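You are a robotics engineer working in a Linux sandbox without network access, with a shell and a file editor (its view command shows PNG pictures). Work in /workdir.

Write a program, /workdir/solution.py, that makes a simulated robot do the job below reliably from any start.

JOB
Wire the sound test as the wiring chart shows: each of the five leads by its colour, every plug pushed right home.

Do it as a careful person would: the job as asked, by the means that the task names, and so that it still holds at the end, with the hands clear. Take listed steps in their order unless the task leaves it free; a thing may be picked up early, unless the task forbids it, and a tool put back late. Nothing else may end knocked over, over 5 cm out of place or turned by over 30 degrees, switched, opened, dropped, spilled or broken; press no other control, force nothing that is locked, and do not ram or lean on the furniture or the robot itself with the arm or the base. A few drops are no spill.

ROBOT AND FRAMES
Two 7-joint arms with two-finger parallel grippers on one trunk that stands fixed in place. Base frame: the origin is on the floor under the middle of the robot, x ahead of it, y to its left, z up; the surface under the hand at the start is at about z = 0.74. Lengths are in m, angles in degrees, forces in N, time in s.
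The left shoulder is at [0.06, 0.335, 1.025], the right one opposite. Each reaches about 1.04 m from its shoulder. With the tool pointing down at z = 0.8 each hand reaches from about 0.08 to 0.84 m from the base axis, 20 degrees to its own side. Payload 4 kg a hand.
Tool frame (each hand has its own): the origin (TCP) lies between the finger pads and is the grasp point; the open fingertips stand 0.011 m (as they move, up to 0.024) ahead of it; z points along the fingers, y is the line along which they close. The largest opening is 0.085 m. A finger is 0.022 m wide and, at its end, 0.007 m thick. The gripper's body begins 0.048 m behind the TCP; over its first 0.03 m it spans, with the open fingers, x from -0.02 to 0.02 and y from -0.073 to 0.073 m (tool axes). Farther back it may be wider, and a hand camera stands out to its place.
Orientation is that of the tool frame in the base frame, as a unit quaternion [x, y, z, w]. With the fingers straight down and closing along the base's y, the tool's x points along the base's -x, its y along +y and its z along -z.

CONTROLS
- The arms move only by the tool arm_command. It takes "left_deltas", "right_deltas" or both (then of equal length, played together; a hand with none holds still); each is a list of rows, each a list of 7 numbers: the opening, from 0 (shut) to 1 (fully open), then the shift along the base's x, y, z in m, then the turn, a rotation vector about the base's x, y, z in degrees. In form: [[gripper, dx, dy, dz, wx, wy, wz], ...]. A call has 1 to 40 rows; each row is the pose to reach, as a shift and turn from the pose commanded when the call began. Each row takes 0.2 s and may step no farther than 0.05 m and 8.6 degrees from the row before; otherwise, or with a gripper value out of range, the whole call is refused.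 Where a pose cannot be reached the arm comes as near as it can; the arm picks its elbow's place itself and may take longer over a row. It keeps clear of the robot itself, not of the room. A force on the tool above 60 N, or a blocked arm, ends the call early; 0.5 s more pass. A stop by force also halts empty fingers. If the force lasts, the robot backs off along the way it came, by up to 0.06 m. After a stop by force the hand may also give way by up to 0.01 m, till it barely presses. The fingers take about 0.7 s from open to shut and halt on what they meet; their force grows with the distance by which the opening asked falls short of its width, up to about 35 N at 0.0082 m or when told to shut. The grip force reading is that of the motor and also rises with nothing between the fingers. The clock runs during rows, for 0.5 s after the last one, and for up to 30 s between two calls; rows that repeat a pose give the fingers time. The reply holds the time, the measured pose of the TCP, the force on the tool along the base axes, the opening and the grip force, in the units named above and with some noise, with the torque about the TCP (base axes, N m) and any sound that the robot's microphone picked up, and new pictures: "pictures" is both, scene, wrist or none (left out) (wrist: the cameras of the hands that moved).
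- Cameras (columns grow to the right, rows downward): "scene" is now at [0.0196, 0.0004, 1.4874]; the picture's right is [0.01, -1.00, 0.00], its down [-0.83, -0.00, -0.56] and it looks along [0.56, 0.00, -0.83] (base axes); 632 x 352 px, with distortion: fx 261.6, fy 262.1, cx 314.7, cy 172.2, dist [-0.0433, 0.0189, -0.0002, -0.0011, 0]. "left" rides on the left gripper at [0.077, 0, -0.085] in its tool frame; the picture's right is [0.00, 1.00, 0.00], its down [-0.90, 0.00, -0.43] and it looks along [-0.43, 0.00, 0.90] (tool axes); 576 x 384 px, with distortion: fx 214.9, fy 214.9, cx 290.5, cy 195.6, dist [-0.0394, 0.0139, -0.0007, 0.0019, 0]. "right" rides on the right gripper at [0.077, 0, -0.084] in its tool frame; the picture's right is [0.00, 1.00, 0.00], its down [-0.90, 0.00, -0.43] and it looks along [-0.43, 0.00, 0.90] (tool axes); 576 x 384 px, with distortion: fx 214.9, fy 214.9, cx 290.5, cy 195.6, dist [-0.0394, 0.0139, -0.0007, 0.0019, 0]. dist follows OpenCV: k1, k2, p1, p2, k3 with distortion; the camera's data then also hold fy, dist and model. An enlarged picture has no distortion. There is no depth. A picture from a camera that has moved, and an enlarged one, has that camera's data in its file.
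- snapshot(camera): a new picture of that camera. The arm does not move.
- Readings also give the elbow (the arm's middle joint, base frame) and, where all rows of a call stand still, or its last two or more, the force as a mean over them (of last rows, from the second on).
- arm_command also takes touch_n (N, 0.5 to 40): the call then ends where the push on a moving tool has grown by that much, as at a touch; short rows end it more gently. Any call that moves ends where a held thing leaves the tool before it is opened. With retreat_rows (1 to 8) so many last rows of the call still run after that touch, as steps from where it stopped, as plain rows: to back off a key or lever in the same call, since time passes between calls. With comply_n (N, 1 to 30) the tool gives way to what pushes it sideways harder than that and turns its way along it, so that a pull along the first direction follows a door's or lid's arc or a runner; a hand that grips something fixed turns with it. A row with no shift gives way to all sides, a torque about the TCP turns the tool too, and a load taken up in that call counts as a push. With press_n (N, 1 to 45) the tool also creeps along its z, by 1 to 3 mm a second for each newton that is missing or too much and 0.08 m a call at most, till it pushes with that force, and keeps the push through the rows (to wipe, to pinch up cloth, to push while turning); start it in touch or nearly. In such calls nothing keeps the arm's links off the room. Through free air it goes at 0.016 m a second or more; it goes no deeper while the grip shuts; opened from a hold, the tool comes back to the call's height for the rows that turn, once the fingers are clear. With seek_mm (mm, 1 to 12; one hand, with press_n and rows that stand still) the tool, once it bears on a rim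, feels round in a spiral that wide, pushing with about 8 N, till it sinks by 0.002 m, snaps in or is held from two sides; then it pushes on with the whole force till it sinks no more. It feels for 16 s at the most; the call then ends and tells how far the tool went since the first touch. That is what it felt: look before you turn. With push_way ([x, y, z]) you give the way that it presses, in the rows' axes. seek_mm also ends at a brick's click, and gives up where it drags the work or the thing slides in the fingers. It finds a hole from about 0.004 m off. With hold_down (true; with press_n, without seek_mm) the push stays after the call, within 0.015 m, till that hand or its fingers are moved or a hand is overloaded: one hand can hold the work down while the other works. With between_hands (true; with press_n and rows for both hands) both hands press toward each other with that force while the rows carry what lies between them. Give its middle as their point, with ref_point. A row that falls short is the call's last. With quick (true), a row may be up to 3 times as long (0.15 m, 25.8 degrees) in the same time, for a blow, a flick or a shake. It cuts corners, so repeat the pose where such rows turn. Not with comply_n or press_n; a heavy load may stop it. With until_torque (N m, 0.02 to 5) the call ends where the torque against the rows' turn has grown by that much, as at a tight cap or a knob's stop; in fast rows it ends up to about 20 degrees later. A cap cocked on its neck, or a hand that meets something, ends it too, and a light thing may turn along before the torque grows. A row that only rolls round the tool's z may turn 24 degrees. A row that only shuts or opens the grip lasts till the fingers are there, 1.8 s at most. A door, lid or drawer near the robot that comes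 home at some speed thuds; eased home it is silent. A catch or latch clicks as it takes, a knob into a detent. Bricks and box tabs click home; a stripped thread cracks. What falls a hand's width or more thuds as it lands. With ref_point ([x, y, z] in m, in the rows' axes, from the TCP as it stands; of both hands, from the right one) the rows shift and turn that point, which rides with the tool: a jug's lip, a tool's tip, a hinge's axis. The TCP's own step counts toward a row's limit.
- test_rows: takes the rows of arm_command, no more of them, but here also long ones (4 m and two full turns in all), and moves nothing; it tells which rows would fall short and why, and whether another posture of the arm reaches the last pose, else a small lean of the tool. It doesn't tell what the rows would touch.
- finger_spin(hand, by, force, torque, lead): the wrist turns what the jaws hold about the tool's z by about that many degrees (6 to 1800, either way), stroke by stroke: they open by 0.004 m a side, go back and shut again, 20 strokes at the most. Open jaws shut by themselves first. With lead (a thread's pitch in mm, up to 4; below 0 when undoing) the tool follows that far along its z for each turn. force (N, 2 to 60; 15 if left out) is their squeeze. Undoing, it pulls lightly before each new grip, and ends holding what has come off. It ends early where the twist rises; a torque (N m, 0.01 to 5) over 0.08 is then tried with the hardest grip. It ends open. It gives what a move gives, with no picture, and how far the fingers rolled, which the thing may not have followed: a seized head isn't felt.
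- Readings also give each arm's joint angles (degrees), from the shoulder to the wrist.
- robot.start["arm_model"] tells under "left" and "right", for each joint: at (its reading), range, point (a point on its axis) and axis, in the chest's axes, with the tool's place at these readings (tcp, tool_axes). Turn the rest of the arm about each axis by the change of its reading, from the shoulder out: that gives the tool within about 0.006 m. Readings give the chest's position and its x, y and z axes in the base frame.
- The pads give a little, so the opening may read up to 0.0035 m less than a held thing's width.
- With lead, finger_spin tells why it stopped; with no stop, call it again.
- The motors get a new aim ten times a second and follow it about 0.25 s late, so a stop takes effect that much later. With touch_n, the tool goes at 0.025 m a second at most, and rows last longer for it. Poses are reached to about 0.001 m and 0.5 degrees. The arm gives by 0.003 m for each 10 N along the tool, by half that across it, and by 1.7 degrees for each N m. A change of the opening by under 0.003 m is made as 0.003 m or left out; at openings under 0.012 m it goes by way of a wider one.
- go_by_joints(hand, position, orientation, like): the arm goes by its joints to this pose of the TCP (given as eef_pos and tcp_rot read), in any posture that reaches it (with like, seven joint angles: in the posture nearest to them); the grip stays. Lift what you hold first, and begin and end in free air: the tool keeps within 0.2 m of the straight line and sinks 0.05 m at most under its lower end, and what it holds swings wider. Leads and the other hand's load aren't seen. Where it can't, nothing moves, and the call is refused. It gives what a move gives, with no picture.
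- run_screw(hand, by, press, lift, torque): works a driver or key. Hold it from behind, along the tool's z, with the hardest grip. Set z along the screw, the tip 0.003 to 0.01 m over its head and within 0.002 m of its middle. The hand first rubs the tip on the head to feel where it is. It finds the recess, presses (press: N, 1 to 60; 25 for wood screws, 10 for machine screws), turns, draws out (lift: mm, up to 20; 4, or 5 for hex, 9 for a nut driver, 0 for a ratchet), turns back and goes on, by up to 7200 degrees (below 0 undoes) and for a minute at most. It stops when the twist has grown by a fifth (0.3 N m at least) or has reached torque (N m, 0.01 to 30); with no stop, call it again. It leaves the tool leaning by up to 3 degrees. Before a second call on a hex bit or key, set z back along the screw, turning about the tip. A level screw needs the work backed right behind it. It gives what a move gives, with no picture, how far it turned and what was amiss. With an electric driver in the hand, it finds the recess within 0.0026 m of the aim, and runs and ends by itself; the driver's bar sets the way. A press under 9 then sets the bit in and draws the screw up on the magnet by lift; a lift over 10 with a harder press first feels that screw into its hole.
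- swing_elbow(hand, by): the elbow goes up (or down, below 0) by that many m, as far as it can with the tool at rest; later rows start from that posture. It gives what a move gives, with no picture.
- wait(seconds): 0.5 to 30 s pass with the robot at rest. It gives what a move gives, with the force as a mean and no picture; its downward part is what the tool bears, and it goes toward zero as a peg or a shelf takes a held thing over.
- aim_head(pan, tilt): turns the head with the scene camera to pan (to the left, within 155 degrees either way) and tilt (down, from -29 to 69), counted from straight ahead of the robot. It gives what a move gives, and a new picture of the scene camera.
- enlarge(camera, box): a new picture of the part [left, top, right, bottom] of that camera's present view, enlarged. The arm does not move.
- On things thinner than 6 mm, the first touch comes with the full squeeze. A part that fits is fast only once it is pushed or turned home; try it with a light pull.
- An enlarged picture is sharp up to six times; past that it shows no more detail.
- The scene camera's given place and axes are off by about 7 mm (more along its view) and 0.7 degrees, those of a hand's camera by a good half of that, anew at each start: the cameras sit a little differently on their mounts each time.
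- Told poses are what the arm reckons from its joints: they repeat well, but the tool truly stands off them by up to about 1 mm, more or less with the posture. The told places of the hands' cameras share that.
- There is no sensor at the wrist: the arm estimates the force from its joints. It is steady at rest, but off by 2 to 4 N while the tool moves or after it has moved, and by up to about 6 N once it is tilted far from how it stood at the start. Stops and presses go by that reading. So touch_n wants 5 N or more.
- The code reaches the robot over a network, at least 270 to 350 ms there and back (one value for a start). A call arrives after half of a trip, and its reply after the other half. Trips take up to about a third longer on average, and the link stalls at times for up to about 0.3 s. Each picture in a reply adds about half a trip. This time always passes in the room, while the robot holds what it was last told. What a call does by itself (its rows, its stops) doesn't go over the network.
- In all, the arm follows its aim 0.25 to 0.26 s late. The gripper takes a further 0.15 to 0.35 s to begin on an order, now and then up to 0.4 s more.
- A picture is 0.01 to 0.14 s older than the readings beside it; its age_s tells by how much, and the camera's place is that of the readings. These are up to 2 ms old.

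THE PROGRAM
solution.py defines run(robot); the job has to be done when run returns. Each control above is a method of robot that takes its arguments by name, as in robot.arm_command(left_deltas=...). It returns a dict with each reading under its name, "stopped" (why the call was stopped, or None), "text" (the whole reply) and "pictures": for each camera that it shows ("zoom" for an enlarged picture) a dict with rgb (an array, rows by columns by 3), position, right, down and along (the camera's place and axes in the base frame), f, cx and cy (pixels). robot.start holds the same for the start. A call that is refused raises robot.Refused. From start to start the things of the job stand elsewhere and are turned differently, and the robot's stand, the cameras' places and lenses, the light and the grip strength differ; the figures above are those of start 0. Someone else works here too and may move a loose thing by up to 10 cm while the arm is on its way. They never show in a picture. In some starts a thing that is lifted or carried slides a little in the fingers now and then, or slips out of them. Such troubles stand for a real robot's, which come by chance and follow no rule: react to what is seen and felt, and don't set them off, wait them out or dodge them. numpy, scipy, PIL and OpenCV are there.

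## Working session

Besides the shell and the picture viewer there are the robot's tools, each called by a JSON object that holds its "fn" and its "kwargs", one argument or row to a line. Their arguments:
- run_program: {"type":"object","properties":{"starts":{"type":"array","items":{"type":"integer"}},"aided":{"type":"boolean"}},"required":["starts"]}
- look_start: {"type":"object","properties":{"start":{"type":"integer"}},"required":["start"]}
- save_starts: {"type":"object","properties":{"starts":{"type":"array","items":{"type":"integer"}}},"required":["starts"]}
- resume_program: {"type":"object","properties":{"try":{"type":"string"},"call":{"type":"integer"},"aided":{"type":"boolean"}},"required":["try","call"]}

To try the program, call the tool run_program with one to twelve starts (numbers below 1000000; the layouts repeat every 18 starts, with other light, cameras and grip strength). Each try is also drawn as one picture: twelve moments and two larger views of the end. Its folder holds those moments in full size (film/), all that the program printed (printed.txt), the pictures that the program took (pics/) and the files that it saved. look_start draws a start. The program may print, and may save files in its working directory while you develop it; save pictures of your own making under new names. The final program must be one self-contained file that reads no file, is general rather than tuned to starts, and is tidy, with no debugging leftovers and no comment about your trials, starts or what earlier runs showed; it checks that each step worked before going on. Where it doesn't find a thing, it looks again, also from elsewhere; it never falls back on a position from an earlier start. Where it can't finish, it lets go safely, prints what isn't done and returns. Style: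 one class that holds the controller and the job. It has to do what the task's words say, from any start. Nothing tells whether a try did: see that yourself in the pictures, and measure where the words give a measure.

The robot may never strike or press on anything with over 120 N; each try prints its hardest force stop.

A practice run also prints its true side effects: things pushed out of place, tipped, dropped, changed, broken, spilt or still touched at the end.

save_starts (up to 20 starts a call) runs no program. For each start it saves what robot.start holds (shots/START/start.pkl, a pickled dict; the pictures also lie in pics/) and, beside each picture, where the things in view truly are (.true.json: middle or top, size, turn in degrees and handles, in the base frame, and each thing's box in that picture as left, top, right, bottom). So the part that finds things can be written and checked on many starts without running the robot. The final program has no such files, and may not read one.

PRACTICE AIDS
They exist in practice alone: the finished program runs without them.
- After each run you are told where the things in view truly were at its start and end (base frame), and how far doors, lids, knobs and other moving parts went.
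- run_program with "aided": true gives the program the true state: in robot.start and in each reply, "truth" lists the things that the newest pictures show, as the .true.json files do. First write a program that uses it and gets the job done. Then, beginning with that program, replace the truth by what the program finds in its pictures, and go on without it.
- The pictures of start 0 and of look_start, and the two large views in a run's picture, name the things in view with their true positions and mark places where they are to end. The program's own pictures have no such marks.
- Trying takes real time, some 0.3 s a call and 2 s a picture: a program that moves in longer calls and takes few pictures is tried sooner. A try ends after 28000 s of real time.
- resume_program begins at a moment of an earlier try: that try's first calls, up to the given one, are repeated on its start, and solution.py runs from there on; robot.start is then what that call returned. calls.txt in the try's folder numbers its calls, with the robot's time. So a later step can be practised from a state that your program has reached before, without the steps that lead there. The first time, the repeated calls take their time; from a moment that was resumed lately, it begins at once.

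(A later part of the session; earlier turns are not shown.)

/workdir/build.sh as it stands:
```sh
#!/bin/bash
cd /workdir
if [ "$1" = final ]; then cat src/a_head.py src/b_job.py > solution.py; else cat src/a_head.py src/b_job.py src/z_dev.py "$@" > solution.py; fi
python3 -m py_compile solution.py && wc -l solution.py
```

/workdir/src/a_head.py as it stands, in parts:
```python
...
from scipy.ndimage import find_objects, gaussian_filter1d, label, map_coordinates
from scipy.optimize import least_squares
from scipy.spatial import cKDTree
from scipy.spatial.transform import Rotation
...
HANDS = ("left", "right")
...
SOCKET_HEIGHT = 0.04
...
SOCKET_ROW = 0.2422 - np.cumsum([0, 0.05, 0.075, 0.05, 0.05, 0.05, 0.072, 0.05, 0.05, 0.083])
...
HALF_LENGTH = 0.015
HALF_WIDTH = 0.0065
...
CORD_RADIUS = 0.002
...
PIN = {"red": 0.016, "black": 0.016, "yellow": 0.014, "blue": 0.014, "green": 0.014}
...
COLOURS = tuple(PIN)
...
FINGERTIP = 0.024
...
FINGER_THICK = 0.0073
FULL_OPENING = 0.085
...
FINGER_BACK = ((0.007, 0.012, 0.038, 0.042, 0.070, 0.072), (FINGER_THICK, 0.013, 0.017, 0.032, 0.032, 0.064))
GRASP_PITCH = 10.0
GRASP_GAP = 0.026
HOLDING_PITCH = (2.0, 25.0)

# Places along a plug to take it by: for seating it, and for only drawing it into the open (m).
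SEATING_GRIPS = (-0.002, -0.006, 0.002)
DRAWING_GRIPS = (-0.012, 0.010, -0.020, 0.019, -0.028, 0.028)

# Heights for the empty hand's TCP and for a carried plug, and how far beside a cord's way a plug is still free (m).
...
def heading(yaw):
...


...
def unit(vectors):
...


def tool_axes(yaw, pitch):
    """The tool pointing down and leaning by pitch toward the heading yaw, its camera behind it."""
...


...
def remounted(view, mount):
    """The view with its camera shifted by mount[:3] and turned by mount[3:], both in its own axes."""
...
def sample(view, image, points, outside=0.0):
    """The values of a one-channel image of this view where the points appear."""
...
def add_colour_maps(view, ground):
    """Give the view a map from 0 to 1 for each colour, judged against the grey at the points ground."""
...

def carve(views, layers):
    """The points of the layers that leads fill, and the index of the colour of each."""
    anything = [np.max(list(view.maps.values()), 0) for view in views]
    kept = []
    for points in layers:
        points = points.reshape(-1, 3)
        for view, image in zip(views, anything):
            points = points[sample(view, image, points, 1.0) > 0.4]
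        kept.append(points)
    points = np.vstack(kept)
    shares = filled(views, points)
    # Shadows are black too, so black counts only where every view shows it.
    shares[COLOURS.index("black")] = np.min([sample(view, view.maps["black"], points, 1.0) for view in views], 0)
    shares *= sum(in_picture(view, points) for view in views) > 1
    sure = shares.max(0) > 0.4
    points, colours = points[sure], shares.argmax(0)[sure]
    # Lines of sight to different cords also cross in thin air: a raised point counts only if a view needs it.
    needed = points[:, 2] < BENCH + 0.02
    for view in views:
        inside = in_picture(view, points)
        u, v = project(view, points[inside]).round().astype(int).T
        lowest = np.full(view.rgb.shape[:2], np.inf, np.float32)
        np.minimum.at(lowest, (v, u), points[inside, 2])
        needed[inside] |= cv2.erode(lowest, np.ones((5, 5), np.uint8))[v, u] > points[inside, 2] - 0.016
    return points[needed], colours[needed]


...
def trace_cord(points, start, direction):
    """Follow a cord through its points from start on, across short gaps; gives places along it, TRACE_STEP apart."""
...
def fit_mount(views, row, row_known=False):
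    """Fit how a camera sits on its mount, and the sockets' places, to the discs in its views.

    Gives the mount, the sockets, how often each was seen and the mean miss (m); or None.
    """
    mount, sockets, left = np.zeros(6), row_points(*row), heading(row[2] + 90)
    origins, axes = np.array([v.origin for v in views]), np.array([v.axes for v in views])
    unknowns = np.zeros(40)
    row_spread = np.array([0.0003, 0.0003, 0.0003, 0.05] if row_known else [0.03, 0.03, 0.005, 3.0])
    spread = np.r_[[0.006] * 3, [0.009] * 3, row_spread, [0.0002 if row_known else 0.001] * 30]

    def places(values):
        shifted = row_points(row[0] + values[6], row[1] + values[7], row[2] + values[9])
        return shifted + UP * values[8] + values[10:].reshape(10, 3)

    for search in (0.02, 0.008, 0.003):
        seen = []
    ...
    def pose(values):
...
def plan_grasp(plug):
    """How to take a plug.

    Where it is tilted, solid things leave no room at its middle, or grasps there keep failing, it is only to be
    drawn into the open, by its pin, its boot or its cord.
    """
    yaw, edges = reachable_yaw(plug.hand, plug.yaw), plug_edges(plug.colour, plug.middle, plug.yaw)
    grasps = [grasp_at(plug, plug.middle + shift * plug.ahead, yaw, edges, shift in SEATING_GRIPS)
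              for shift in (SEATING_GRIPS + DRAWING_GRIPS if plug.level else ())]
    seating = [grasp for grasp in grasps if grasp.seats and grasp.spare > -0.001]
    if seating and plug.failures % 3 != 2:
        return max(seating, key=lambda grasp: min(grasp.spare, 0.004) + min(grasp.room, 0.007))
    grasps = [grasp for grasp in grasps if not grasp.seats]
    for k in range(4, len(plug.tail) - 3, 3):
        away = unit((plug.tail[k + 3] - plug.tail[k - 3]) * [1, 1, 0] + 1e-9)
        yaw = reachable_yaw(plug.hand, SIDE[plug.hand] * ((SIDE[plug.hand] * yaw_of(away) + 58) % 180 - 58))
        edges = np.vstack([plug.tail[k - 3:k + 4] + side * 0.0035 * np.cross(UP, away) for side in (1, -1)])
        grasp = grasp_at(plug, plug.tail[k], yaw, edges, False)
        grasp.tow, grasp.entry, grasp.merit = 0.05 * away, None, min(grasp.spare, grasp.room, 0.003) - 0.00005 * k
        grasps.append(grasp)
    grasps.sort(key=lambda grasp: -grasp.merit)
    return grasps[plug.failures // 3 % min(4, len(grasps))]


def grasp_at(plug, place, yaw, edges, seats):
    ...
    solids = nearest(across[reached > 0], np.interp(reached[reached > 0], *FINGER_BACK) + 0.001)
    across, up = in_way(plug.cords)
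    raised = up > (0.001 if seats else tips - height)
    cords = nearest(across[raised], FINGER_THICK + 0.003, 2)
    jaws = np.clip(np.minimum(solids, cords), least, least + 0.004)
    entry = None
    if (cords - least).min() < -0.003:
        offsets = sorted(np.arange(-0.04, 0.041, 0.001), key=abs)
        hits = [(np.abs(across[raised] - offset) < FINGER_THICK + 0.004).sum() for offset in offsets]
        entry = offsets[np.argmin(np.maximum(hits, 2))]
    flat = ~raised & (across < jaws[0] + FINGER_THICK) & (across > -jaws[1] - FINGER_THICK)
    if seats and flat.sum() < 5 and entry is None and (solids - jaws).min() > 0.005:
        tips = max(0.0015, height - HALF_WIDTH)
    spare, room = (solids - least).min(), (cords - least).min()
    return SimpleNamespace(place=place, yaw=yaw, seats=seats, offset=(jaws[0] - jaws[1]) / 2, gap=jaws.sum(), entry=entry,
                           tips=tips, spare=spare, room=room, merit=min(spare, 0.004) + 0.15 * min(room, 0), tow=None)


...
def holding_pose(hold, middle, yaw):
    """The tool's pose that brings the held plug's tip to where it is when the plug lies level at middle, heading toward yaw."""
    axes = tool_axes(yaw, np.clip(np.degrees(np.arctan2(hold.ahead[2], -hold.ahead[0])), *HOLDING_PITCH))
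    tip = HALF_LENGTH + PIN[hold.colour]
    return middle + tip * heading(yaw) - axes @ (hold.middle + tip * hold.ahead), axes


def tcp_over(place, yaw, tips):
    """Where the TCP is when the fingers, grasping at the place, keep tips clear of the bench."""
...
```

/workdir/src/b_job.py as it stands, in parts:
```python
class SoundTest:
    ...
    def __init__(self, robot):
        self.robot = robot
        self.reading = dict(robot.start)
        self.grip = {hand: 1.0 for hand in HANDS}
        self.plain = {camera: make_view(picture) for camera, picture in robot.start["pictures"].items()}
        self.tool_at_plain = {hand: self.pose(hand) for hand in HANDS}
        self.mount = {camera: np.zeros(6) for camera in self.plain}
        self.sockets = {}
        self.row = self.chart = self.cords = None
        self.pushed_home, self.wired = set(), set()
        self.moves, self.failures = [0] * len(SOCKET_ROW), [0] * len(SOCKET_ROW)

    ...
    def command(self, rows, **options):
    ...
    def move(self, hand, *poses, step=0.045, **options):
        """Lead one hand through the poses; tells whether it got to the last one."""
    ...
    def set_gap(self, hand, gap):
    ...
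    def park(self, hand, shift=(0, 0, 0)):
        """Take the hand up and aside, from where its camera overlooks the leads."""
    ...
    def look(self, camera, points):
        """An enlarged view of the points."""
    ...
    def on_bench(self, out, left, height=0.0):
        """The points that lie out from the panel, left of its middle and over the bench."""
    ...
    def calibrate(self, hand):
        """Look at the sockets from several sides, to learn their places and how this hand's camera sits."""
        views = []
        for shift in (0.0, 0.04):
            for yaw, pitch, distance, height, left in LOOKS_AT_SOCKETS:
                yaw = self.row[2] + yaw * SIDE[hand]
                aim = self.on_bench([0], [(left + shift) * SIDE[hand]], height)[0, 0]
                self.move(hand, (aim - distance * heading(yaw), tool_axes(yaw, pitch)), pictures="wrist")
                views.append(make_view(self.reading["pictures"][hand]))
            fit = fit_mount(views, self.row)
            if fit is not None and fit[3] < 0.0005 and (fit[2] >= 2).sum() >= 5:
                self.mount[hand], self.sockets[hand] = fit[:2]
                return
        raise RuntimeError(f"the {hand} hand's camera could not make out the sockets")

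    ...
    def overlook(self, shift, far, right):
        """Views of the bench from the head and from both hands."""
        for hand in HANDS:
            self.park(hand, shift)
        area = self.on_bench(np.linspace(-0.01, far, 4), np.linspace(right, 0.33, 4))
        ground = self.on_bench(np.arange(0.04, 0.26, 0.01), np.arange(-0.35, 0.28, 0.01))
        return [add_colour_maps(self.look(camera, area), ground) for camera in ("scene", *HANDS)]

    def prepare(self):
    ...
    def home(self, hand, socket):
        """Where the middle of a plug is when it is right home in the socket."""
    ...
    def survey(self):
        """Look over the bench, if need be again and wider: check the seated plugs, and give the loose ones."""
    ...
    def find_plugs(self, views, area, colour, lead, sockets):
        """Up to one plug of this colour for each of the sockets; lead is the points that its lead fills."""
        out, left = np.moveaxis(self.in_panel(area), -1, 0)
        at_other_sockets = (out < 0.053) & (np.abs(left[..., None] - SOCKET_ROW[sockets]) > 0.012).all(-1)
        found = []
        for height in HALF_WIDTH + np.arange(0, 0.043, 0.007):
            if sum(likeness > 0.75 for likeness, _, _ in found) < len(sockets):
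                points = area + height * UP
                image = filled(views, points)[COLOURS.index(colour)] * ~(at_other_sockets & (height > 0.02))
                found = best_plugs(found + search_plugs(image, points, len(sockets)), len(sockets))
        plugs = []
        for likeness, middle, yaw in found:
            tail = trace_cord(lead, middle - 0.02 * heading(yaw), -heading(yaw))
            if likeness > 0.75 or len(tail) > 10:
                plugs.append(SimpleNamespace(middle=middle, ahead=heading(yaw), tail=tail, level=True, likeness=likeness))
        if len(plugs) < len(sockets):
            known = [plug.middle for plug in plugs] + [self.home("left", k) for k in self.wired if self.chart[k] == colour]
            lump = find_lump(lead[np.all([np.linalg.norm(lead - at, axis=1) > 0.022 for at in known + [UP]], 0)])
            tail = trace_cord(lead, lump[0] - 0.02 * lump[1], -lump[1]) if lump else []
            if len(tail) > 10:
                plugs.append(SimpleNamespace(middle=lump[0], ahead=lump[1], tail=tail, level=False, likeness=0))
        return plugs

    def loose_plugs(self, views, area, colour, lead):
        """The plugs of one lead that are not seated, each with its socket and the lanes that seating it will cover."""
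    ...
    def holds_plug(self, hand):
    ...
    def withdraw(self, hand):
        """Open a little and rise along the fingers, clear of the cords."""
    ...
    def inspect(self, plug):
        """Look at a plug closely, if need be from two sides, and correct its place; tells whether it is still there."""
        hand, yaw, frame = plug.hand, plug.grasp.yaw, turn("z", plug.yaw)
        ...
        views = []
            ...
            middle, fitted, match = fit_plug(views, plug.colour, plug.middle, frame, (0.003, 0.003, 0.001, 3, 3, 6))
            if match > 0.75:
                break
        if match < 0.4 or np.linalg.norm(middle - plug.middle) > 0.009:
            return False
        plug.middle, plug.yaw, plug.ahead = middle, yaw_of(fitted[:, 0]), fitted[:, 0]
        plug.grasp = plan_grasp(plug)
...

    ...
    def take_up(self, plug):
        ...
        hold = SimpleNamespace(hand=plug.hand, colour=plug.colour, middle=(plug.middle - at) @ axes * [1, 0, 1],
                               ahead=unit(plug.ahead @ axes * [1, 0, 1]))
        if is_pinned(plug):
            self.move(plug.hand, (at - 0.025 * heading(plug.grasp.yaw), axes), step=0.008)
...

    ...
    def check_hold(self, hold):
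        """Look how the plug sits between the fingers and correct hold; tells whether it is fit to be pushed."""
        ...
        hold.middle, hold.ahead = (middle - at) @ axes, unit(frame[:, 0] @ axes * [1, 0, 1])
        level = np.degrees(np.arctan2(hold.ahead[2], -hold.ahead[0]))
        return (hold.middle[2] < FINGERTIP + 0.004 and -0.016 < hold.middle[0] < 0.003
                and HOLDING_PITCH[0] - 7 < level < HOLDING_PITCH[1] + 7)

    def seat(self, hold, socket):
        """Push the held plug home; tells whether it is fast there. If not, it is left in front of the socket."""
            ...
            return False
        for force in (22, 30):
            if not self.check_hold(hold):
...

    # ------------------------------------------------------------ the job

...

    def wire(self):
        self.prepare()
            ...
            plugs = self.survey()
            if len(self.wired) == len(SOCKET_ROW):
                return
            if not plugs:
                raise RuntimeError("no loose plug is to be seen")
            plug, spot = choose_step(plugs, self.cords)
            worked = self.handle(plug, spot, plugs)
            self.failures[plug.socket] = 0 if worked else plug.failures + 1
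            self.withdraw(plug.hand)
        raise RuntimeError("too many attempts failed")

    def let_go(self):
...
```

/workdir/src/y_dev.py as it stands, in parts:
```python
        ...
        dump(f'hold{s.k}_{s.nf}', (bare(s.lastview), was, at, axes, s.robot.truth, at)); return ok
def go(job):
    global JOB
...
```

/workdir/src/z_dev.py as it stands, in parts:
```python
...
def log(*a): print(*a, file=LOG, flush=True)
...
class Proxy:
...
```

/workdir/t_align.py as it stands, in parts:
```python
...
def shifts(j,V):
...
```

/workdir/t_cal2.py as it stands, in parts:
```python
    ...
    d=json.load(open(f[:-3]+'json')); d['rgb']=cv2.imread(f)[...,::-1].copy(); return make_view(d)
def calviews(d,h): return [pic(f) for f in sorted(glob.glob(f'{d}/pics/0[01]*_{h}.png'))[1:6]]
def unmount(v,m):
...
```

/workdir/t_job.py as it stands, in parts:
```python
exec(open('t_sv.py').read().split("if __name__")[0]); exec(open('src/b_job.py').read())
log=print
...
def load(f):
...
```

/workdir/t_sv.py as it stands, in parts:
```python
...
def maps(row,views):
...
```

```bash
cd /workdir && ls runs/014_start30/pics | grep -v "zoom\|json" | tr '\n' ' '; sed -i 's#0\[01\]\*_{h}#0*_{h}#' t_cal2.py; sed -i 's/\[0.03, 0.03, 0.005, 3.0\]/[0.03, 0.03, 0.0003, 3.0]/' src/a_head.py; echo; python3 t_cal2.py runs/014_start*
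```

```text
000_left.png 000_right.png 000_scene.png 004_scene.png 006_left.png 007_left.png 009_left.png 010_left.png 012_left.png 015_right.png 016_right.png 017_right.png 019_right.png 020_right.png 
23  l dx 0.6 dy 0.5 dz -0.3 miss 0.07 m [-0.   4.1 -2.6 -0.5 -0.3 -0.4] r dx -1.6 dy -0.4 dz -0.3 miss 0.13 m [6.5 2.1 9.7 0.2 0.1 0. ] [0, 0, -1, 1, 6] [-3, -1, 0, -1, -1]
24  l dx 0.8 dy 0.5 dz -0.2 miss 0.10 m [ 3.2 -3.2 -0.2 -0.1 -0.2 -0.1] r dx -0.0 dy 0.6 dz -0.2 miss 0.08 m [-0.9 -0.6  3.9  0.2 -0.1 -0. ] [1, 1, 2, 3, 1] [0, 0, -1, -2, -1]
25  l dx -0.6 dy -0.6 dz -0.2 miss 0.06 m [-1.2  2.3  7.4  0.1 -0.4  0.3] r dx 0.1 dy -1.5 dz -0.3 miss 0.08 m [ 4.3  2.7 -0.2  0.  -0.2  0.3] [0, 0, 1, 2, -1] [2, 2, 0, -1, 0]
26  l dx -0.4 dy -0.1 dz -0.4 miss 0.10 m [-2.  -0.6 -2.5  0.   0.1 -0.4] r dx -0.9 dy -1.3 dz -0.3 miss 0.13 m [-2.6 -0.4 -8.2  0.  -0.4 -0.1] [-1, 0, 2, 4, 3] [1, 1, 0, -1, 1]
27  l dx 0.0 dy 0.2 dz -0.2 miss 0.06 m [ 3.6 -4.1  5.8  0.4 -0.1  0.1] r dx 0.0 dy -0.8 dz -0.2 miss 0.08 m [2.4 3.  5.3 0.9 0.  0.2] [-2, -1, 0, 1, 2] [-1, 0, -1, -1, -2]
28  l dx 0.6 dy 0.3 dz -0.1 miss 0.08 m [-0.9  3.1 -2.3  0.2 -0.1  0.4] r dx 0.3 dy 1.0 dz -0.3 miss 0.09 m [ 0.6  1.8  5.   0.3 -0.8  0.3] [-2, 0, -1, -1, -1] [-5, -3, -2, -1, 0]
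29  l dx 0.1 dy -0.6 dz -0.4 miss 0.14 m [ 2.7  3.2  0.5 -0.1  0.  -0.7] r dx 1.2 dy -0.7 dz -0.2 miss 0.09 m [-1.9 -0.1 -1.9  0.  -0.3 -0.1] [1, 2, 1, 4, 2] [0, 0, 2, 0, 0]
30  l dx 0.4 dy 0.2 dz -0.3 miss 0.18 m [ 0.3  0.7  3.5  0.4 -0.2  0.1] r dx 1.5 dy -0.6 dz -0.5 miss 0.16 m [ 1.3 -1.8  0.4  0.5  0.   0.6] [-2, -2, -4, -6, -7] [-3, -3, -1, -1, -1]
31  l dx 0.6 dy 1.2 dz -0.1 miss 0.09 m [-1.9 -1.2  1.9 -0.1  0.3  0.3] r dx -1.3 dy 0.2 dz -0.3 miss 0.15 m [ 0.2 -0.2 -4.4 -0.2  0.1 -0. ] [-1, 0, 1, 0, 0] [-2, -2, -2, -1, 0]
32  l dx 0.3 dy 0.5 dz -0.3 miss 0.08 m [ 0.5 -2.2  1.2 -0.2  0.1 -0.1] r dx -0.4 dy -0.5 dz -0.2 miss 0.12 m [-1.5 -2.4  3.7 -0.2  0.1  0. ] [0, 0, 2, 3, 5] [-1, 0, 0, 0, 1]
33  l dx -0.2 dy 1.1 dz -0.3 miss 0.06 m [-2.   0.2  2.4  0.1  0.4  0.4] r dx 0.6 dy 1.1 dz -0.3 miss 0.09 m [ 5.3  4.9 -3.3  0.4  0.   0. ] [1, 1, 1, 1, 3] [-3, -2, -2, -1, -2]
34  l dx 0.9 dy 1.6 dz -0.1 miss 0.10 m [ 0.8  0.7 -0.1  0.  -0.3  0.2] r dx 0.8 dy 0.9 dz -0.2 miss 0.11 m [-3.9 -1.5 -3.4  0.3 -0.3 -0.2] [0, 1, 2, 2, 1] [1, 0, -1, -1, 0]
```

```bash
cd /workdir && sed -i 's/\[0.03, 0.03, 0.0003, 3.0\]/[0.03, 0.03, 0.0008, 3.0]/' src/a_head.py; grep -A8 "STEP 26 " runs/014_start28/log.txt | grep "FIT" | cut -c1-200;  grep -B1 "STEP 26 " runs/014_start28/log.txt | cut -c1-200; python3 - <<'E'
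import pickle,cv2,numpy as np
def tile(f):
    S=pickle.load(open(f,'rb')); return cv2.resize(S[3][0].rgb[...,::-1],(632,351))
F=pickle.load(open('runs/014_start28/fit26_1.pkl','rb'))
a=np.hstack([tile('runs/014_start28/survey26.pkl'),cv2.resize(F[0][0].rgb[::-1,::-1,::-1],(526,351))])
b=np.hstack([tile('runs/014_start23/survey13.pkl'),tile('runs/014_start23/survey14.pkl')[:,:526]])
c=np.hstack([tile('runs/014_start23/survey16.pkl'),tile('runs/014_start23/survey6.pkl')[:,106:]])
cv2.imwrite('tmp/m.png',np.vstack([a,b,c]))
E
```

```text
FIT red mid [ 0.5773 -0.0406  0.7529] moved [10.2 -0.1 -0.6] rot [-0.6 10.9  1.2] match 0.94 true-est [ 0.1 -0.8 -3.9] yaw -59.0 tilt 80
  loose: red0(100,-10,-60 0.66) black1(78,178,28 0.96 HEMMED) black2(68,106,-4 0.82 HEMMED)
STEP 26 red 0 seat None
```

View /workdir/tmp/m.png

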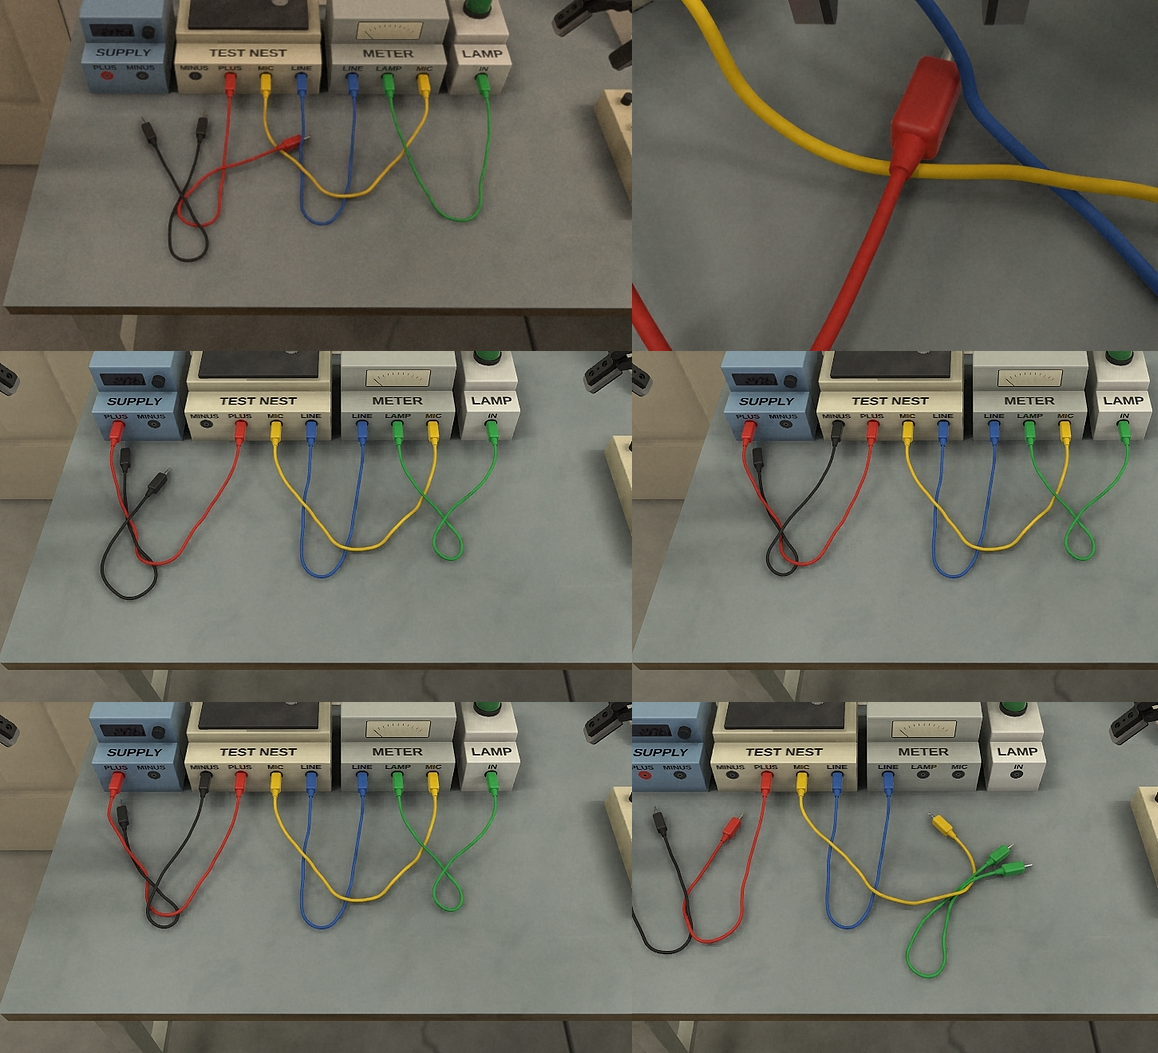

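```bash
cd /workdir && grep -A14 "STEP 16 " runs/014_start23/log.txt | cut -c1-250; python3 t_job.py runs/014_start23/survey14.pkl runs/014_start23/survey16.pkl runs/014_start27/survey13.pkl;  grep -A14 "STEP 13 " runs/014_start27/log.txt | cut -c1-250; cp tmp/m.png tmp/m1.png; python3 - <<'E'
import pickle,cv2,numpy as np
ims=[cv2.resize(pickle.load(open(f,'rb'))[0][0].rgb[::-1,::-1,::-1],(495,330)) for f in ('runs/014_start23/fit16_1.pkl','runs/014_start27/fit13_1.pkl')]
m=cv2.imread('tmp/m1.png')[:,:990]
cv2.imwrite('tmp/m.png',np.vstack([np.hstack(ims),m]))
E
```

```text
STEP 16 black 1 seat None
    #257 arm_command {'left_deltas': 9} t=528.8 p[0.5599, 0.3079, 0.842] F[0.8, -0.9, -0.5] gap 0.0264 
    #258 enlarge {'camera': 'left', 'box': [237, 134, 339, 216]} t=None 
FIT black mid [0.5754 0.3138 0.7459] moved [-0.1  0.2 -0.6] rot [-0.2  2.1 -2.2] match 0.97 true-est [-1.2 -0.7  1.1] yaw 18.0 tilt 90
    #259 arm_command {'left_deltas': 1} t=531.1 p[0.5599, 0.3078, 0.842] F[0.7, -0.9, -0.5] gap 0.0 
    #260 arm_command {'left_deltas': 4} t=532.8 p[0.543, 0.3001, 0.8347] F[0.6, 1.1, -0.9] gap 0.0 
    #261 arm_command {'left_deltas': 15, 'touch_n': 10} t=536.7 p[0.5508, 0.3041, 0.7792] F[2.3, 0.4, -0.2] gap 0.0 
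    #262 arm_command {'left_deltas': 1} t=538.4 p[0.551, 0.3038, 0.7793] F[3.2, -0.1, -0.7] gap 0.0216 
    #263 arm_command {'left_deltas': 5, 'touch_n': 8} t=539.9 p[0.5521, 0.3041, 0.776] F[-0.4, 0.0, 1.1] gap 0.0216 ["stopped in row 3 (left hand): the force on the tool changed by as much as was asked; the commanded pose now lies on the row's line, 
PICK left FAILED shift=-20 yaw=18 seats=False offset=-2.0 gap=22.0 entry=-3.0 tips=1.5 spare=41.0 room=-10.4 PINNED
    #264 arm_command {'left_deltas': 1} t=540.9 p[0.5522, 0.3041, 0.7761] F[-0.1, 0.3, 0.7] gap 0.0216 
    #265 arm_command {'left_deltas': 5} t=542.8 p[0.5422, 0.3012, 0.8341] F[1.5, 1.4, -2.5] gap 0.0219 
    #266 arm_command {'left_deltas': 10} t=545.8 p[0.4718, 0.373, 0.9995] F[0.4, 0.8, -1.3] gap 0.0848 
    #267 enlarge {'camera': 'scene', 'box': [183, 175, 428, 250]} t=None 
    #268 enlarge {'camera': 'left', 'box': [129, 50, 439, 250]} t=None 
014_start23/survey14.pkl 1 9 -> black 1 None 0.9s
    black 1 0.84 [ 32. 235.] 16.0 shift -160 yaw=34.876747142431924 seats=False offset=-2.0 gap=16.5 entry=None tips=1.5 spare=43.8 room=-9.5 TOW [-41. -29.   0.] True
014_start23/survey16.pkl 1 9 -> black 1 None 0.8s
    black 1 0.84 [ 46. 236.] 20.0 shift -28 yaw=20.0 seats=False offset=-2.0 gap=17.0 entry=-4.0 tips=1.5 spare=43.5 room=-8.8 True
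014_start27/survey13.pkl 1 9 -> green 7 None 0.6s
    green 7 0.81 [ 173. -116.] 59.99999999999999 shift -6 yaw=42.0 seats=True offset=0.8 gap=23.9 entry=40.0 tips=4.8 spare=37.3 room=-22.3 True
STEP 13 green 7 seat None
    #225 arm_command {'right_deltas': 10} t=444.2 p[0.4359, -0.0998, 0.8424] F[1.0, -0.7, 0.5] gap 0.0256 
    #226 enlarge {'camera': 'right', 'box': [222, 114, 341, 218]} t=None 
FIT green mid [ 0.4496 -0.0882  0.7473] moved [ 0.6 -0.3  0.8] rot [ 1.1 -0.4 -0.8] match 0.89 true-est [-0.6  0.5 -0.3] yaw 59.0 tilt 90
    #227 arm_command {'right_deltas': 1} t=446.3 p[0.436, -0.0998, 0.8424] F[0.9, -0.6, 0.5] gap 0.0 
    #228 arm_command {'right_deltas': 4} t=447.9 p[0.4088, -0.074, 0.8344] F[-0.1, -0.9, 0.6] gap 0.0 
    #229 arm_command {'right_deltas': 21, 'touch_n': 10} t=452.9 p[0.441, -0.0961, 0.7808] F[-1.3, 0.2, -0.5] gap 0.0 
    #230 arm_command {'right_deltas': 1} t=454.3 p[0.441, -0.0961, 0.7809] F[-1.1, 0.1, -0.7] gap 0.024 
    #231 arm_command {'right_deltas': 5, 'touch_n': 8} t=456.0 p[0.4428, -0.0958, 0.7772] F[-0.9, -1.3, 3.2] gap 0.024 ["stopped in row 4 (right hand): the force on the tool changed by as much as was asked; the commanded pose now lies on the row's li
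PICK right FAILED shift=-6 yaw=42 seats=True offset=0.7 gap=23.6 entry=40.0 tips=4.8 spare=37.4 room=-22.1 PINNED
    #232 arm_command {'right_deltas': 1} t=457.0 p[0.4429, -0.0957, 0.7771] F[-0.8, -1.2, 3.0] gap 0.024 
    #233 arm_command {'right_deltas': 5} t=458.9 p[0.4356, -0.1022, 0.8333] F[0.9, 1.0, -0.7] gap 0.024 
    #234 arm_command {'right_deltas': 11} t=461.9 p[0.4711, -0.3155, 1.0003] F[0.8, -1.2, -0.5] gap 0.0853 
    #235 enlarge {'camera': 'scene', 'box': [176, 173, 455, 257]} t=None 
    #236 enlarge {'camera': 'left', 'box': [124, 51, 421, 249]} t=None 
```

View /workdir/tmp/m.png

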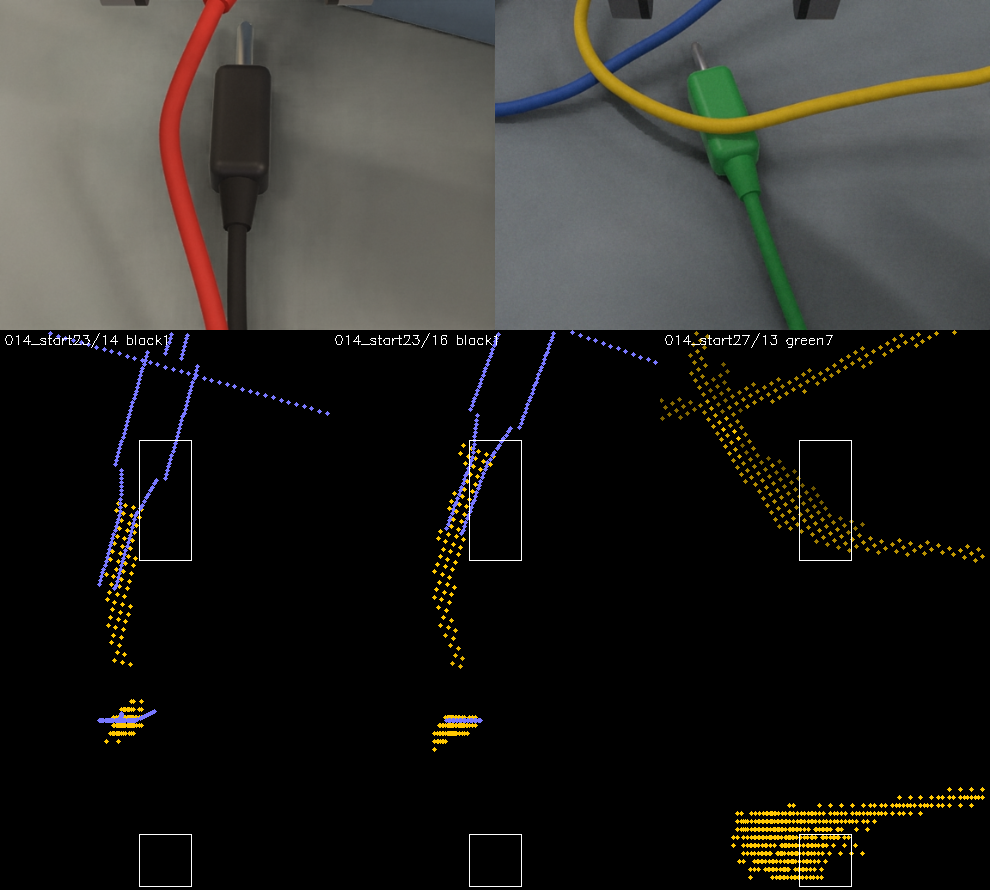

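```bash
cd /workdir && cat > src/y_exp3.py <<'E'
def run(robot):
    px = Proxy(robot); way = [1.0, 0, 0]
    def show(r):
        log('x %.1f F %s' % (r['left_eef_pos'][0] * 1000, r['left_force']), 'snap' in r['text'], [(t['centre'], t.get('tilt'), t['yaw']) for t in px.snapshot(camera='left').get('truth', []) if t['name'] == 'black plug' and t['centre'][1] > .19])
    show(px.wait(seconds=0.5))
    for k in range(9):
        r = px.arm_command(left_deltas=[[0, -0.0015, 0, 0, 0, 0, 0]] * 3); show(r)
    for k in range(16):
        r = px.arm_command(left_deltas=[[0, 0.0015, 0, 0, 0, 0, 0]] * 3); show(r)
        if r['left_force'][0] < -20: break
E
./build.sh src/y_dev.py src/y_exp3.py
```

```text
1225 solution.py
```

{"fn": "resume_program", "kwargs": {
  "try": "014_start26",
  "call": 303,
  "aided": true
}}

```text
start 26: the program ran to its end; ended at 635 s after 44 calls; force stops 0; side effects: sw black lead a is still touched; picture: runs/017_start26/film.png
truly, at the start (base frame, m): red lead middle [0.448, 0.16, 0.743]; red plug middle [0.573, 0.182, 0.747], turned -92.0 degrees; red plug middle [0.571, 0.128, 0.747], turned -92.0 degrees; black lead middle [0.406, 0.236, 0.743]; black plug middle [0.525, 0.278, 0.747], turned -83.0 degrees; black plug middle [0.532, 0.224, 0.747], turned -83.0 degrees; yellow lead middle [0.382, -0.072, 0.744]; yellow plug middle [0.507, -0.058, 0.747], turned -93.0 degrees; yellow plug middle [0.502, -0.111, 0.747], turned -96.0 degrees; blue lead middle [0.386, -0.018, 0.743]; blue plug middle [0.49, 0.05, 0.747], turned -65.0 degrees; blue plug middle [0.509, 0.005, 0.747], turned -77.0 degrees; green lead middle [0.423, -0.277, 0.743]; green plug middle [0.518, -0.194, 0.747], turned -62.0 degrees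; green plug middle [0.544, -0.242, 0.747], turned -62.0 degrees; pressure peg middle [0.53, -0.45, 0.769], turned -90.0 degrees
truly, at the end (base frame, m): red lead middle [0.494, 0.183, 0.762]; red plug middle [0.61, 0.27, 0.78], turned -90.0 degrees; red plug middle [0.61, 0.095, 0.78], turned -90.0 degrees; black lead middle [0.486, 0.169, 0.762]; black plug middle [0.604, 0.22, 0.781], turned -90.0 degrees; black plug middle [0.61, 0.145, 0.78], turned -90.0 degrees; yellow lead middle [0.503, -0.057, 0.758]; yellow plug middle [0.609, 0.045, 0.78], turned -90.0 degrees; yellow plug middle [0.609, -0.177, 0.78], turned -90.0 degrees; blue lead middle [0.489, -0.05, 0.761]; blue plug middle [0.609, -0.005, 0.78], turned -90.0 degrees; blue plug middle [0.609, -0.077, 0.78], turned -90.0 degrees; green lead middle [0.491, -0.192, 0.761]; green plug middle [0.609, -0.127, 0.78], turned -90.0 degrees; green plug middle [0.609, -0.26, 0.78], turned -90.0 degrees; pressure peg middle [0.484, -0.45, 0.769], turned -90.0 degrees
```

```bash
cd /workdir && grep "^x\|heard" runs/017_start26/log.txt | cut -c1-200
```

```text
x 602.4 F [-2.7, 0.3, -4.9] False [([0.61, 0.22, 0.781], 87, -90.0)]
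x 602.4 F [1.2, -0.1, -5.4] False [([0.61, 0.22, 0.781], 88, -90.0)]
x 602.3 F [3.4, -0.3, -6.1] False [([0.61, 0.22, 0.781], 88, -90.0)]
x 602.0 F [7.0, -0.8, -7.1] False [([0.609, 0.22, 0.781], 88, -90.0)]
x 601.2 F [7.6, -1.0, -7.3] False [([0.608, 0.22, 0.781], 88, -90.0)]
x 599.8 F [7.3, -1.4, -7.5] False [([0.607, 0.22, 0.781], 88, -90.0)]
x 594.2 F [2.7, 1.5, -3.0] False [([0.601, 0.22, 0.781], 87, -90.0)]
    #15 arm_command {'left_deltas': 3} t=608.6 p[0.5911, 0.2194, 0.8022] F[-0.7, 1.0, -0.6] gap 0.0137 ['heard: pop']
x 591.1 F [-0.7, 1.0, -0.6] False [([0.598, 0.22, 0.781], 87, -90.0)]
x 590.8 F [0.7, 0.7, 0.5] False [([0.598, 0.22, 0.781], 87, -90.0)]
x 589.6 F [1.9, 0.9, -1.6] False [([0.597, 0.22, 0.781], 87, -90.0)]
x 590.2 F [0.5, 0.6, -1.2] False [([0.597, 0.22, 0.781], 87, -90.0)]
x 590.9 F [-2.4, 0.5, 0.8] False [([0.598, 0.22, 0.781], 87, -90.0)]
x 591.9 F [-3.6, 0.5, 1.1] False [([0.599, 0.22, 0.781], 87, -90.0)]
x 592.7 F [-5.6, 0.8, 1.9] False [([0.6, 0.22, 0.781], 87, -90.0)]
x 595.8 F [-3.8, 1.4, 0.5] False [([0.603, 0.22, 0.781], 87, -90.0)]
x 595.9 F [-5.6, 1.6, 0.0] False [([0.603, 0.22, 0.781], 87, -90.0)]
x 596.0 F [-9.0, 1.9, 1.1] False [([0.603, 0.22, 0.781], 87, -90.0)]
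x 596.1 F [-11.4, 2.3, 3.3] False [([0.603, 0.22, 0.781], 87, -90.0)]
x 596.5 F [-14.6, 2.6, 4.2] False [([0.603, 0.22, 0.781], 87, -90.0)]
x 596.6 F [-16.7, 2.9, 4.9] False [([0.604, 0.22, 0.781], 87, -90.0)]
x 596.8 F [-18.9, 3.2, 5.5] False [([0.604, 0.22, 0.781], 87, -90.0)]
x 596.9 F [-23.0, 3.8, 6.7] False [([0.604, 0.22, 0.781], 86, -90.0)]
```

```bash
cd /workdir
python3 - <<'E'
import pickle,numpy as np
R=pickle.load(open('/workdir/tmp/seat.pkl','rb'))
import collections
D=collections.defaultdict(list)
for r in R:
    if r[10] and r[8] and r[4]=='22': D[(r[0],r[1]=='black',r[9]>6)].append([float(x) for x in r[10][0][1:-1].split()]+r[8]+[r[9]])
for k,v in sorted(D.items()):
    if k[2] or k[1]: print(k,len(v),np.array(v).mean(0).round(1))
E
```

```text
('23', True, False) 4 [-2.3 -0.8  1.6  6.8 -0.2  0.6  3.6]
('24', True, False) 4 [-2.5 -0.4  0.9  6.3 -0.2  0.6  3.5]
('24', True, True) 3 [-3.  -0.4  1.5  7.6 -0.2 -0.1  9.6]
('25', True, False) 8 [-1.4  0.4  0.3  6.7 -0.2  0.7  3.7]
('25', True, True) 5 [-2.4  0.7  0.8  6.6  0.4  0.  11.4]
('26', False, True) 1 [ 0.1 -0.6  1.7 15.5  1.3  4.7 18.8]
('26', True, False) 4 [-1.  -0.5  2.   9.2 -0.1  1.   3.6]
('27', True, False) 3 [-0.6 -0.   0.1 10.1 -0.1  0.7  3.8]
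('28', True, False) 2 [-2.6 -0.3  0.3  5.9 -0.3  0.7  3.5]
('28', True, True) 14 [-3.5 -0.2  0.9  4.5  0.4  0.7 14.3]
('29', True, False) 2 [-1.4  0.4  1.5 11.4  0.   0.5  3.8]
('30', True, False) 7 [-1.8 -0.4  1.7  7.  -0.1  0.5  3.8]
('30', True, True) 1 [-3.6 -0.6  3.1  4.1 -0.1  1.6  8.6]
('31', True, False) 15 [-2.2 -1.  -0.7  6.  -0.2  0.5  3.6]
('31', True, True) 7 [-2.7 -1.1 -0.2  4.5  0.7  0.1 13.7]
('32', True, False) 4 [-1.4 -0.8  1.3  9.2  0.   1.   3.8]
('32', True, True) 2 [-3.5 -0.6  2.5  4.4  0.8  0.6 10.4]
('33', True, False) 8 [-1.4 -0.8  1.   7.1 -0.3  0.7  3.6]
('33', True, True) 2 [-1.7 -0.6  1.6  4.   0.6  0.2 17.8]
('34', True, False) 7 [-2.5 -1.6 -0.3  7.1 -0.2  0.7  3.7]
('34', True, True) 11 [-3.  -1.4  0.4  4.8  0.6  0.2 11.6]
```

```bash
cd /workdir && cp src/a_head.py tmp/a_head_v3.py && cp src/b_job.py tmp/b_job_v3.py && python3 - <<'E'
a=open('src/a_head.py').read(); b=open('src/b_job.py').read()
def rep(s,old,new):
    assert s.count(old)==1,(s.count(old),old); return s.replace(old,new)

a=rep(a,"from scipy.optimize import least_squares\n","from scipy.optimize import least_squares, minimize\n")
a=rep(a,"""HOLDING_PITCH = (2.0, 25.0)
""","""HOLDING_PITCH = (2.0, 25.0)

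# A push tips the plug's nose down, so it is held a little nose up; if it wedges, it is rocked by these steps.
NOSE_UP = 2.0
ROCKS = (0.0, 3.0, 3.0, -8.0, -3.0)
""")
a=rep(a,'''def carve(views, layers):''','''def align(view, reference, bench):
    """The small turn of a view's camera that lays the cords on the bench over those that the reference view shows."""
    pairs = []
    for colour in COLOURS:
        shown = np.uint8(sample(reference, reference.maps[colour], bench) > 0.6)
        bodies = cv2.dilate(cv2.erode(shown, np.ones((9, 9), np.uint8)), np.ones((21, 21), np.uint8))
        pairs.append((cv2.GaussianBlur(view.maps[colour], (0, 0), 2), bench[shown > bodies]))

    def cost(degrees):
        turned = remounted(view, np.r_[0, 0, 0, np.radians(degrees)])
        return 0.02 * degrees @ degrees - np.concatenate([sample(turned, *pair) for pair in pairs] + [[0]]).mean()

    fit = minimize(cost, np.zeros(3), method="Nelder-Mead", options={"initial_simplex": 0.2 * np.eye(4, 3), "xatol": 0.01})
    return np.r_[0, 0, 0, np.radians(fit.x)]


def carve(views, layers):''')
a=rep(a,'''    axes = tool_axes(yaw, np.clip(np.degrees(np.arctan2(hold.ahead[2], -hold.ahead[0])), *HOLDING_PITCH))
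''','''    axes = tool_axes(yaw, np.clip(hold.pitch + NOSE_UP, *HOLDING_PITCH))
''')
a=rep(a,'''        hits = [(np.abs(across[raised] - offset) < FINGER_THICK + 0.004).sum() for offset in offsets]
        entry = offsets[np.argmin(np.maximum(hits, 2))]
''','''        reach = np.interp(height + up[raised] - 2 * HALF_WIDTH, *FINGER_BACK) + 0.003
        entry = offsets[np.argmin([max((np.abs(across[raised] - offset) < reach).sum(), 2) for offset in offsets])]
''')
a=rep(a,'''    seating = [grasp for grasp in grasps if grasp.seats and grasp.spare > -0.001]
''','''    seating = [grasp for grasp in grasps if grasp.seats and grasp.spare > -0.001 and abs(grasp.entry or 0) < 0.026]
''')

b=rep(b,'''        self.sockets = {}
''','''        self.trim = {camera: np.zeros(6) for camera in self.plain}
        self.sockets = {}
''')
b=rep(b,'''        return [add_colour_maps(self.look(camera, area), ground) for camera in ("scene", *HANDS)]
''','''        views = {camera: add_colour_maps(self.look(camera, area), ground) for camera in ("scene", *HANDS)}
        if not self.pushed_home:
            bench = self.on_bench(np.arange(0.04, 0.28, 0.001), np.arange(-0.38, 0.3, 0.001), CORD_RADIUS)
            self.trim.update({hand: align(views[hand], views["scene"], bench) for hand in HANDS})
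        return [remounted(view, self.trim[camera]) for camera, view in views.items()]
''')
b=rep(b,'''        plugs = []
        for likeness, middle, yaw in found:
            tail = trace_cord(lead, middle - 0.02 * heading(yaw), -heading(yaw))
            if likeness > 0.75 or len(tail) > 10:
                plugs.append(SimpleNamespace(middle=middle, ahead=heading(yaw), tail=tail, level=True, likeness=likeness))
''','''        plugs, doubtful = [], []
        for likeness, middle, yaw in found:
            tail = trace_cord(lead, middle - 0.02 * heading(yaw), -heading(yaw))
            plug = SimpleNamespace(middle=middle, ahead=heading(yaw), tail=tail, level=True, likeness=likeness)
            (plugs if likeness > 0.7 or len(tail) > 10 else doubtful).append(plug)
''')
b=rep(b,'''tail=tail, level=False, likeness=0))
        return plugs
''','''tail=tail, level=False, likeness=0))
        doubtful = [plug for plug in doubtful if all(np.linalg.norm(plug.middle - p.middle) > 0.025 for p in plugs)]
        return (plugs + doubtful)[:len(sockets)]
''')
b=rep(b,'''            if match > 0.75:
                break
        if match < 0.4 or np.linalg.norm(middle - plug.middle) > 0.009:
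            return False
''','''            moved = np.linalg.norm(middle - plug.middle)
            if match > 0.75 and moved < 0.006:
                break
        if match < (0.4 if moved < 0.009 else 0.7):
            return False
''')
b=rep(b,'''                               ahead=unit(plug.ahead @ axes * [1, 0, 1]))
''','''                               ahead=unit(plug.ahead @ axes * [1, 0, 1]), pitch=GRASP_PITCH)
''')
b=rep(b,'''        level = np.degrees(np.arctan2(hold.ahead[2], -hold.ahead[0]))
        return (hold.middle[2] < FINGERTIP + 0.004 and -0.016 < hold.middle[0] < 0.003
                and HOLDING_PITCH[0] - 7 < level < HOLDING_PITCH[1] + 7)
''','''        pitch = np.degrees(np.arctan2(hold.ahead[2], -hold.ahead[0]))
        if abs(pitch - hold.pitch) > 5:
            hold.pitch = pitch
        return (hold.middle[2] < FINGERTIP + 0.004 and -0.016 < hold.middle[0] < 0.003
                and HOLDING_PITCH[0] - 7 < hold.pitch < HOLDING_PITCH[1] + 5)

    def press(self, hand, force, rock=0.0, **options):
        """Press toward the panel, rocking the tool's pitch on the way; tells whether the plug was heard to snap in."""
        rows = [[0, 0, 0, 0, *(share * rock * heading(self.row[2] - 90))] for share in (0.25, 0.5, 0.75, 1, 1, 1)]
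        return "snap" in self.command({hand: rows}, press_n=force, push_way=heading(self.row[2]).tolist(), **options)["text"]
''')
i=b.index("        for force in (22, 30):"); k=b.index("    # ------------------------------------------------------------ the job")
b=b[:i]+'''        for force in (22, 27):
            if not self.check_hold(hold):
                return False
            self.move(hand, holding_pose(hold, before + 0.014 * inward, yaw), step=0.005)
            if not self.holds_plug(hand):
                return False
            snapped = self.press(hand, force, seek_mm=4)
            short = (holding_pose(hold, home, yaw)[0] - self.pose(hand)[0]) @ inward
            if not snapped and short < 0.01:
                mouth = home + (HALF_LENGTH + 0.004) * inward - self.pose(hand)[0]
                snapped = any(self.press(hand, force - 3, rock, ref_point=mouth.tolist()) for rock in ROCKS)
                self.press(hand, 2)
            if snapped:
                return True
            at, axes = self.pose(hand)
            self.move(hand, (at - inward * max(0.008, PIN[hold.colour] + 0.008 - short), axes),
                      holding_pose(hold, before, yaw), step=0.005)
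            if not self.holds_plug(hand):
                return False
        return False

    def firm_up(self, socket):
        """Take a seated plug again and push it, since a tug at its cord may have eased it; tells whether it is home."""
        hand, yaw = "left" if self.home("left", socket)[1] > 0 else "right", self.row[2]
        axes = tool_axes(yaw, GRASP_PITCH)
        at = tcp_over(self.home(hand, socket) - 0.006 * heading(yaw), yaw, SOCKET_HEIGHT - HALF_WIDTH)
        self.grip[hand] = GRASP_GAP / FULL_OPENING
        self.move(hand, (at - 0.07 * axes[:, 2], axes), (at - 0.03 * axes[:, 2], axes), step=0.03)
        self.move(hand, (at, axes), step=0.005, touch_n=8)
        went = np.inf
        if self.pose(hand)[0][2] < at[2] + 0.004:
            self.set_gap(hand, 0)
        if self.holds_plug(hand):
            start = self.pose(hand)[0]
            self.press(hand, 19, NOSE_UP, ref_point=(self.home(hand, socket) + HALF_LENGTH * heading(yaw) - start).tolist())
            went = (self.pose(hand)[0] - start) @ heading(yaw)
            self.press(hand, 2)
        self.withdraw(hand)
        return went < 0.004

'''+b[k:]
b=rep(b,'''            if len(self.wired) == len(SOCKET_ROW):
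                return
''','''            if len(self.wired) == len(SOCKET_ROW):
                if self.firm == self.wired:
                    return
                self.firm_up_all()
                continue
''')
b=rep(b,'''            self.withdraw(plug.hand)
        raise''','''            self.withdraw(plug.hand)
            self.firm = set()
        raise''')
b=rep(b,"self.pushed_home, self.wired = set(), set()","self.pushed_home, self.wired, self.firm = set(), set(), set()")
b=rep(b,'''    def wire(self):''','''    def firm_up_all(self):
        for hand in HANDS:
            for socket in sorted(self.wired - self.firm):
                if (self.home("left", socket)[1] > 0) == (hand == "left") and self.firm_up(hand, socket):
                    self.firm.add(socket)
            self.park(hand)

    def wire(self):''')
b=rep(b,'''    def firm_up(self, socket):''','''    def firm_up(self, hand, socket):''')
b=rep(b,'''        hand, yaw = "left" if self.home("left", socket)[1] > 0 else "right", self.row[2]
''','''        yaw = self.row[2]
''')
open('src/a_head.py','w').write(a); open('src/b_job.py','w').write(b)

y=open('src/y_dev.py').read()
y=rep(y,"def go(job):",'''    def press(s, hand, force, rock=0.0, **o):
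        p = s.pose(hand)[0]; r = super().press(hand, force, rock, **o)
        T = [t for t in (s.robot.truth or []) if 'plug' in t['name']]
        log('PRESS', force, rock, 'seek' if 'seek_mm' in o else 'plain', r, 'went', np.round((s.pose(hand)[0] - p) * 1000, 1)); return r
    def seat(s, hold, socket):
        r = super().seat(hold, socket); log('SEAT', hold.colour, socket, r, 'off', np.round((s.pose(hold.hand)[0] - holding_pose(hold, s.home(hold.hand, socket), s.row[2])[0]) * 1000, 1)); return r
    def firm_up(s, hand, socket):
        log('FIRMING', socket); r = super().firm_up(hand, socket); log('FIRM', socket, r); return r
def go(job):''')
open('src/y_dev.py','w').write(y)
E
cat > t_al2.py <<'E'
exec(open('t_align.py').read().split("if __name__=='__main__':\n  for f")[0])
for f in sys.argv[1:]:
    j=load(f); V=j.views; t0=time.time()
    bench=j.on_bench(np.arange(0.04, 0.28, 0.001), np.arange(-0.38, 0.3, 0.001), CORD_RADIUS)
    T=[align(v,V[0],bench) for v in V[1:]]; dt=time.time()-t0
    W=[V[0]]+[remounted(v,t) for v,t in zip(V[1:],T)]
    def tails(X):
        j.overlook=lambda *a:X; return sorted(len(p.tail) for p in j.survey())
    print(f[9:16],*[np.degrees(t[3:]).round(2) for t in T],'%.1fs'%dt,*shifts(j,W),tails(V)[:4],tails(W)[:4])
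E
python3 t_al2.py runs/014_start*/survey1.pkl
```

```text
start23 [ 0.  -0.1  0.2] [ 0.1  0.2 -0.1] 0.2s [-1, -1, -2, 0, 3] [1, 0, 1, 0, -1] [29, 39, 40, 41] [29, 37, 37, 39]Traceback (most recent call last):
  File "/workdir/t_al2.py", line 3, in <module>
    j=load(f); V=j.views; t0=time.time()
  File "<string>", line 6, in load
  File "<string>", line 6, in maps
TypeError: 'numpy.ndarray' object is not callable
```

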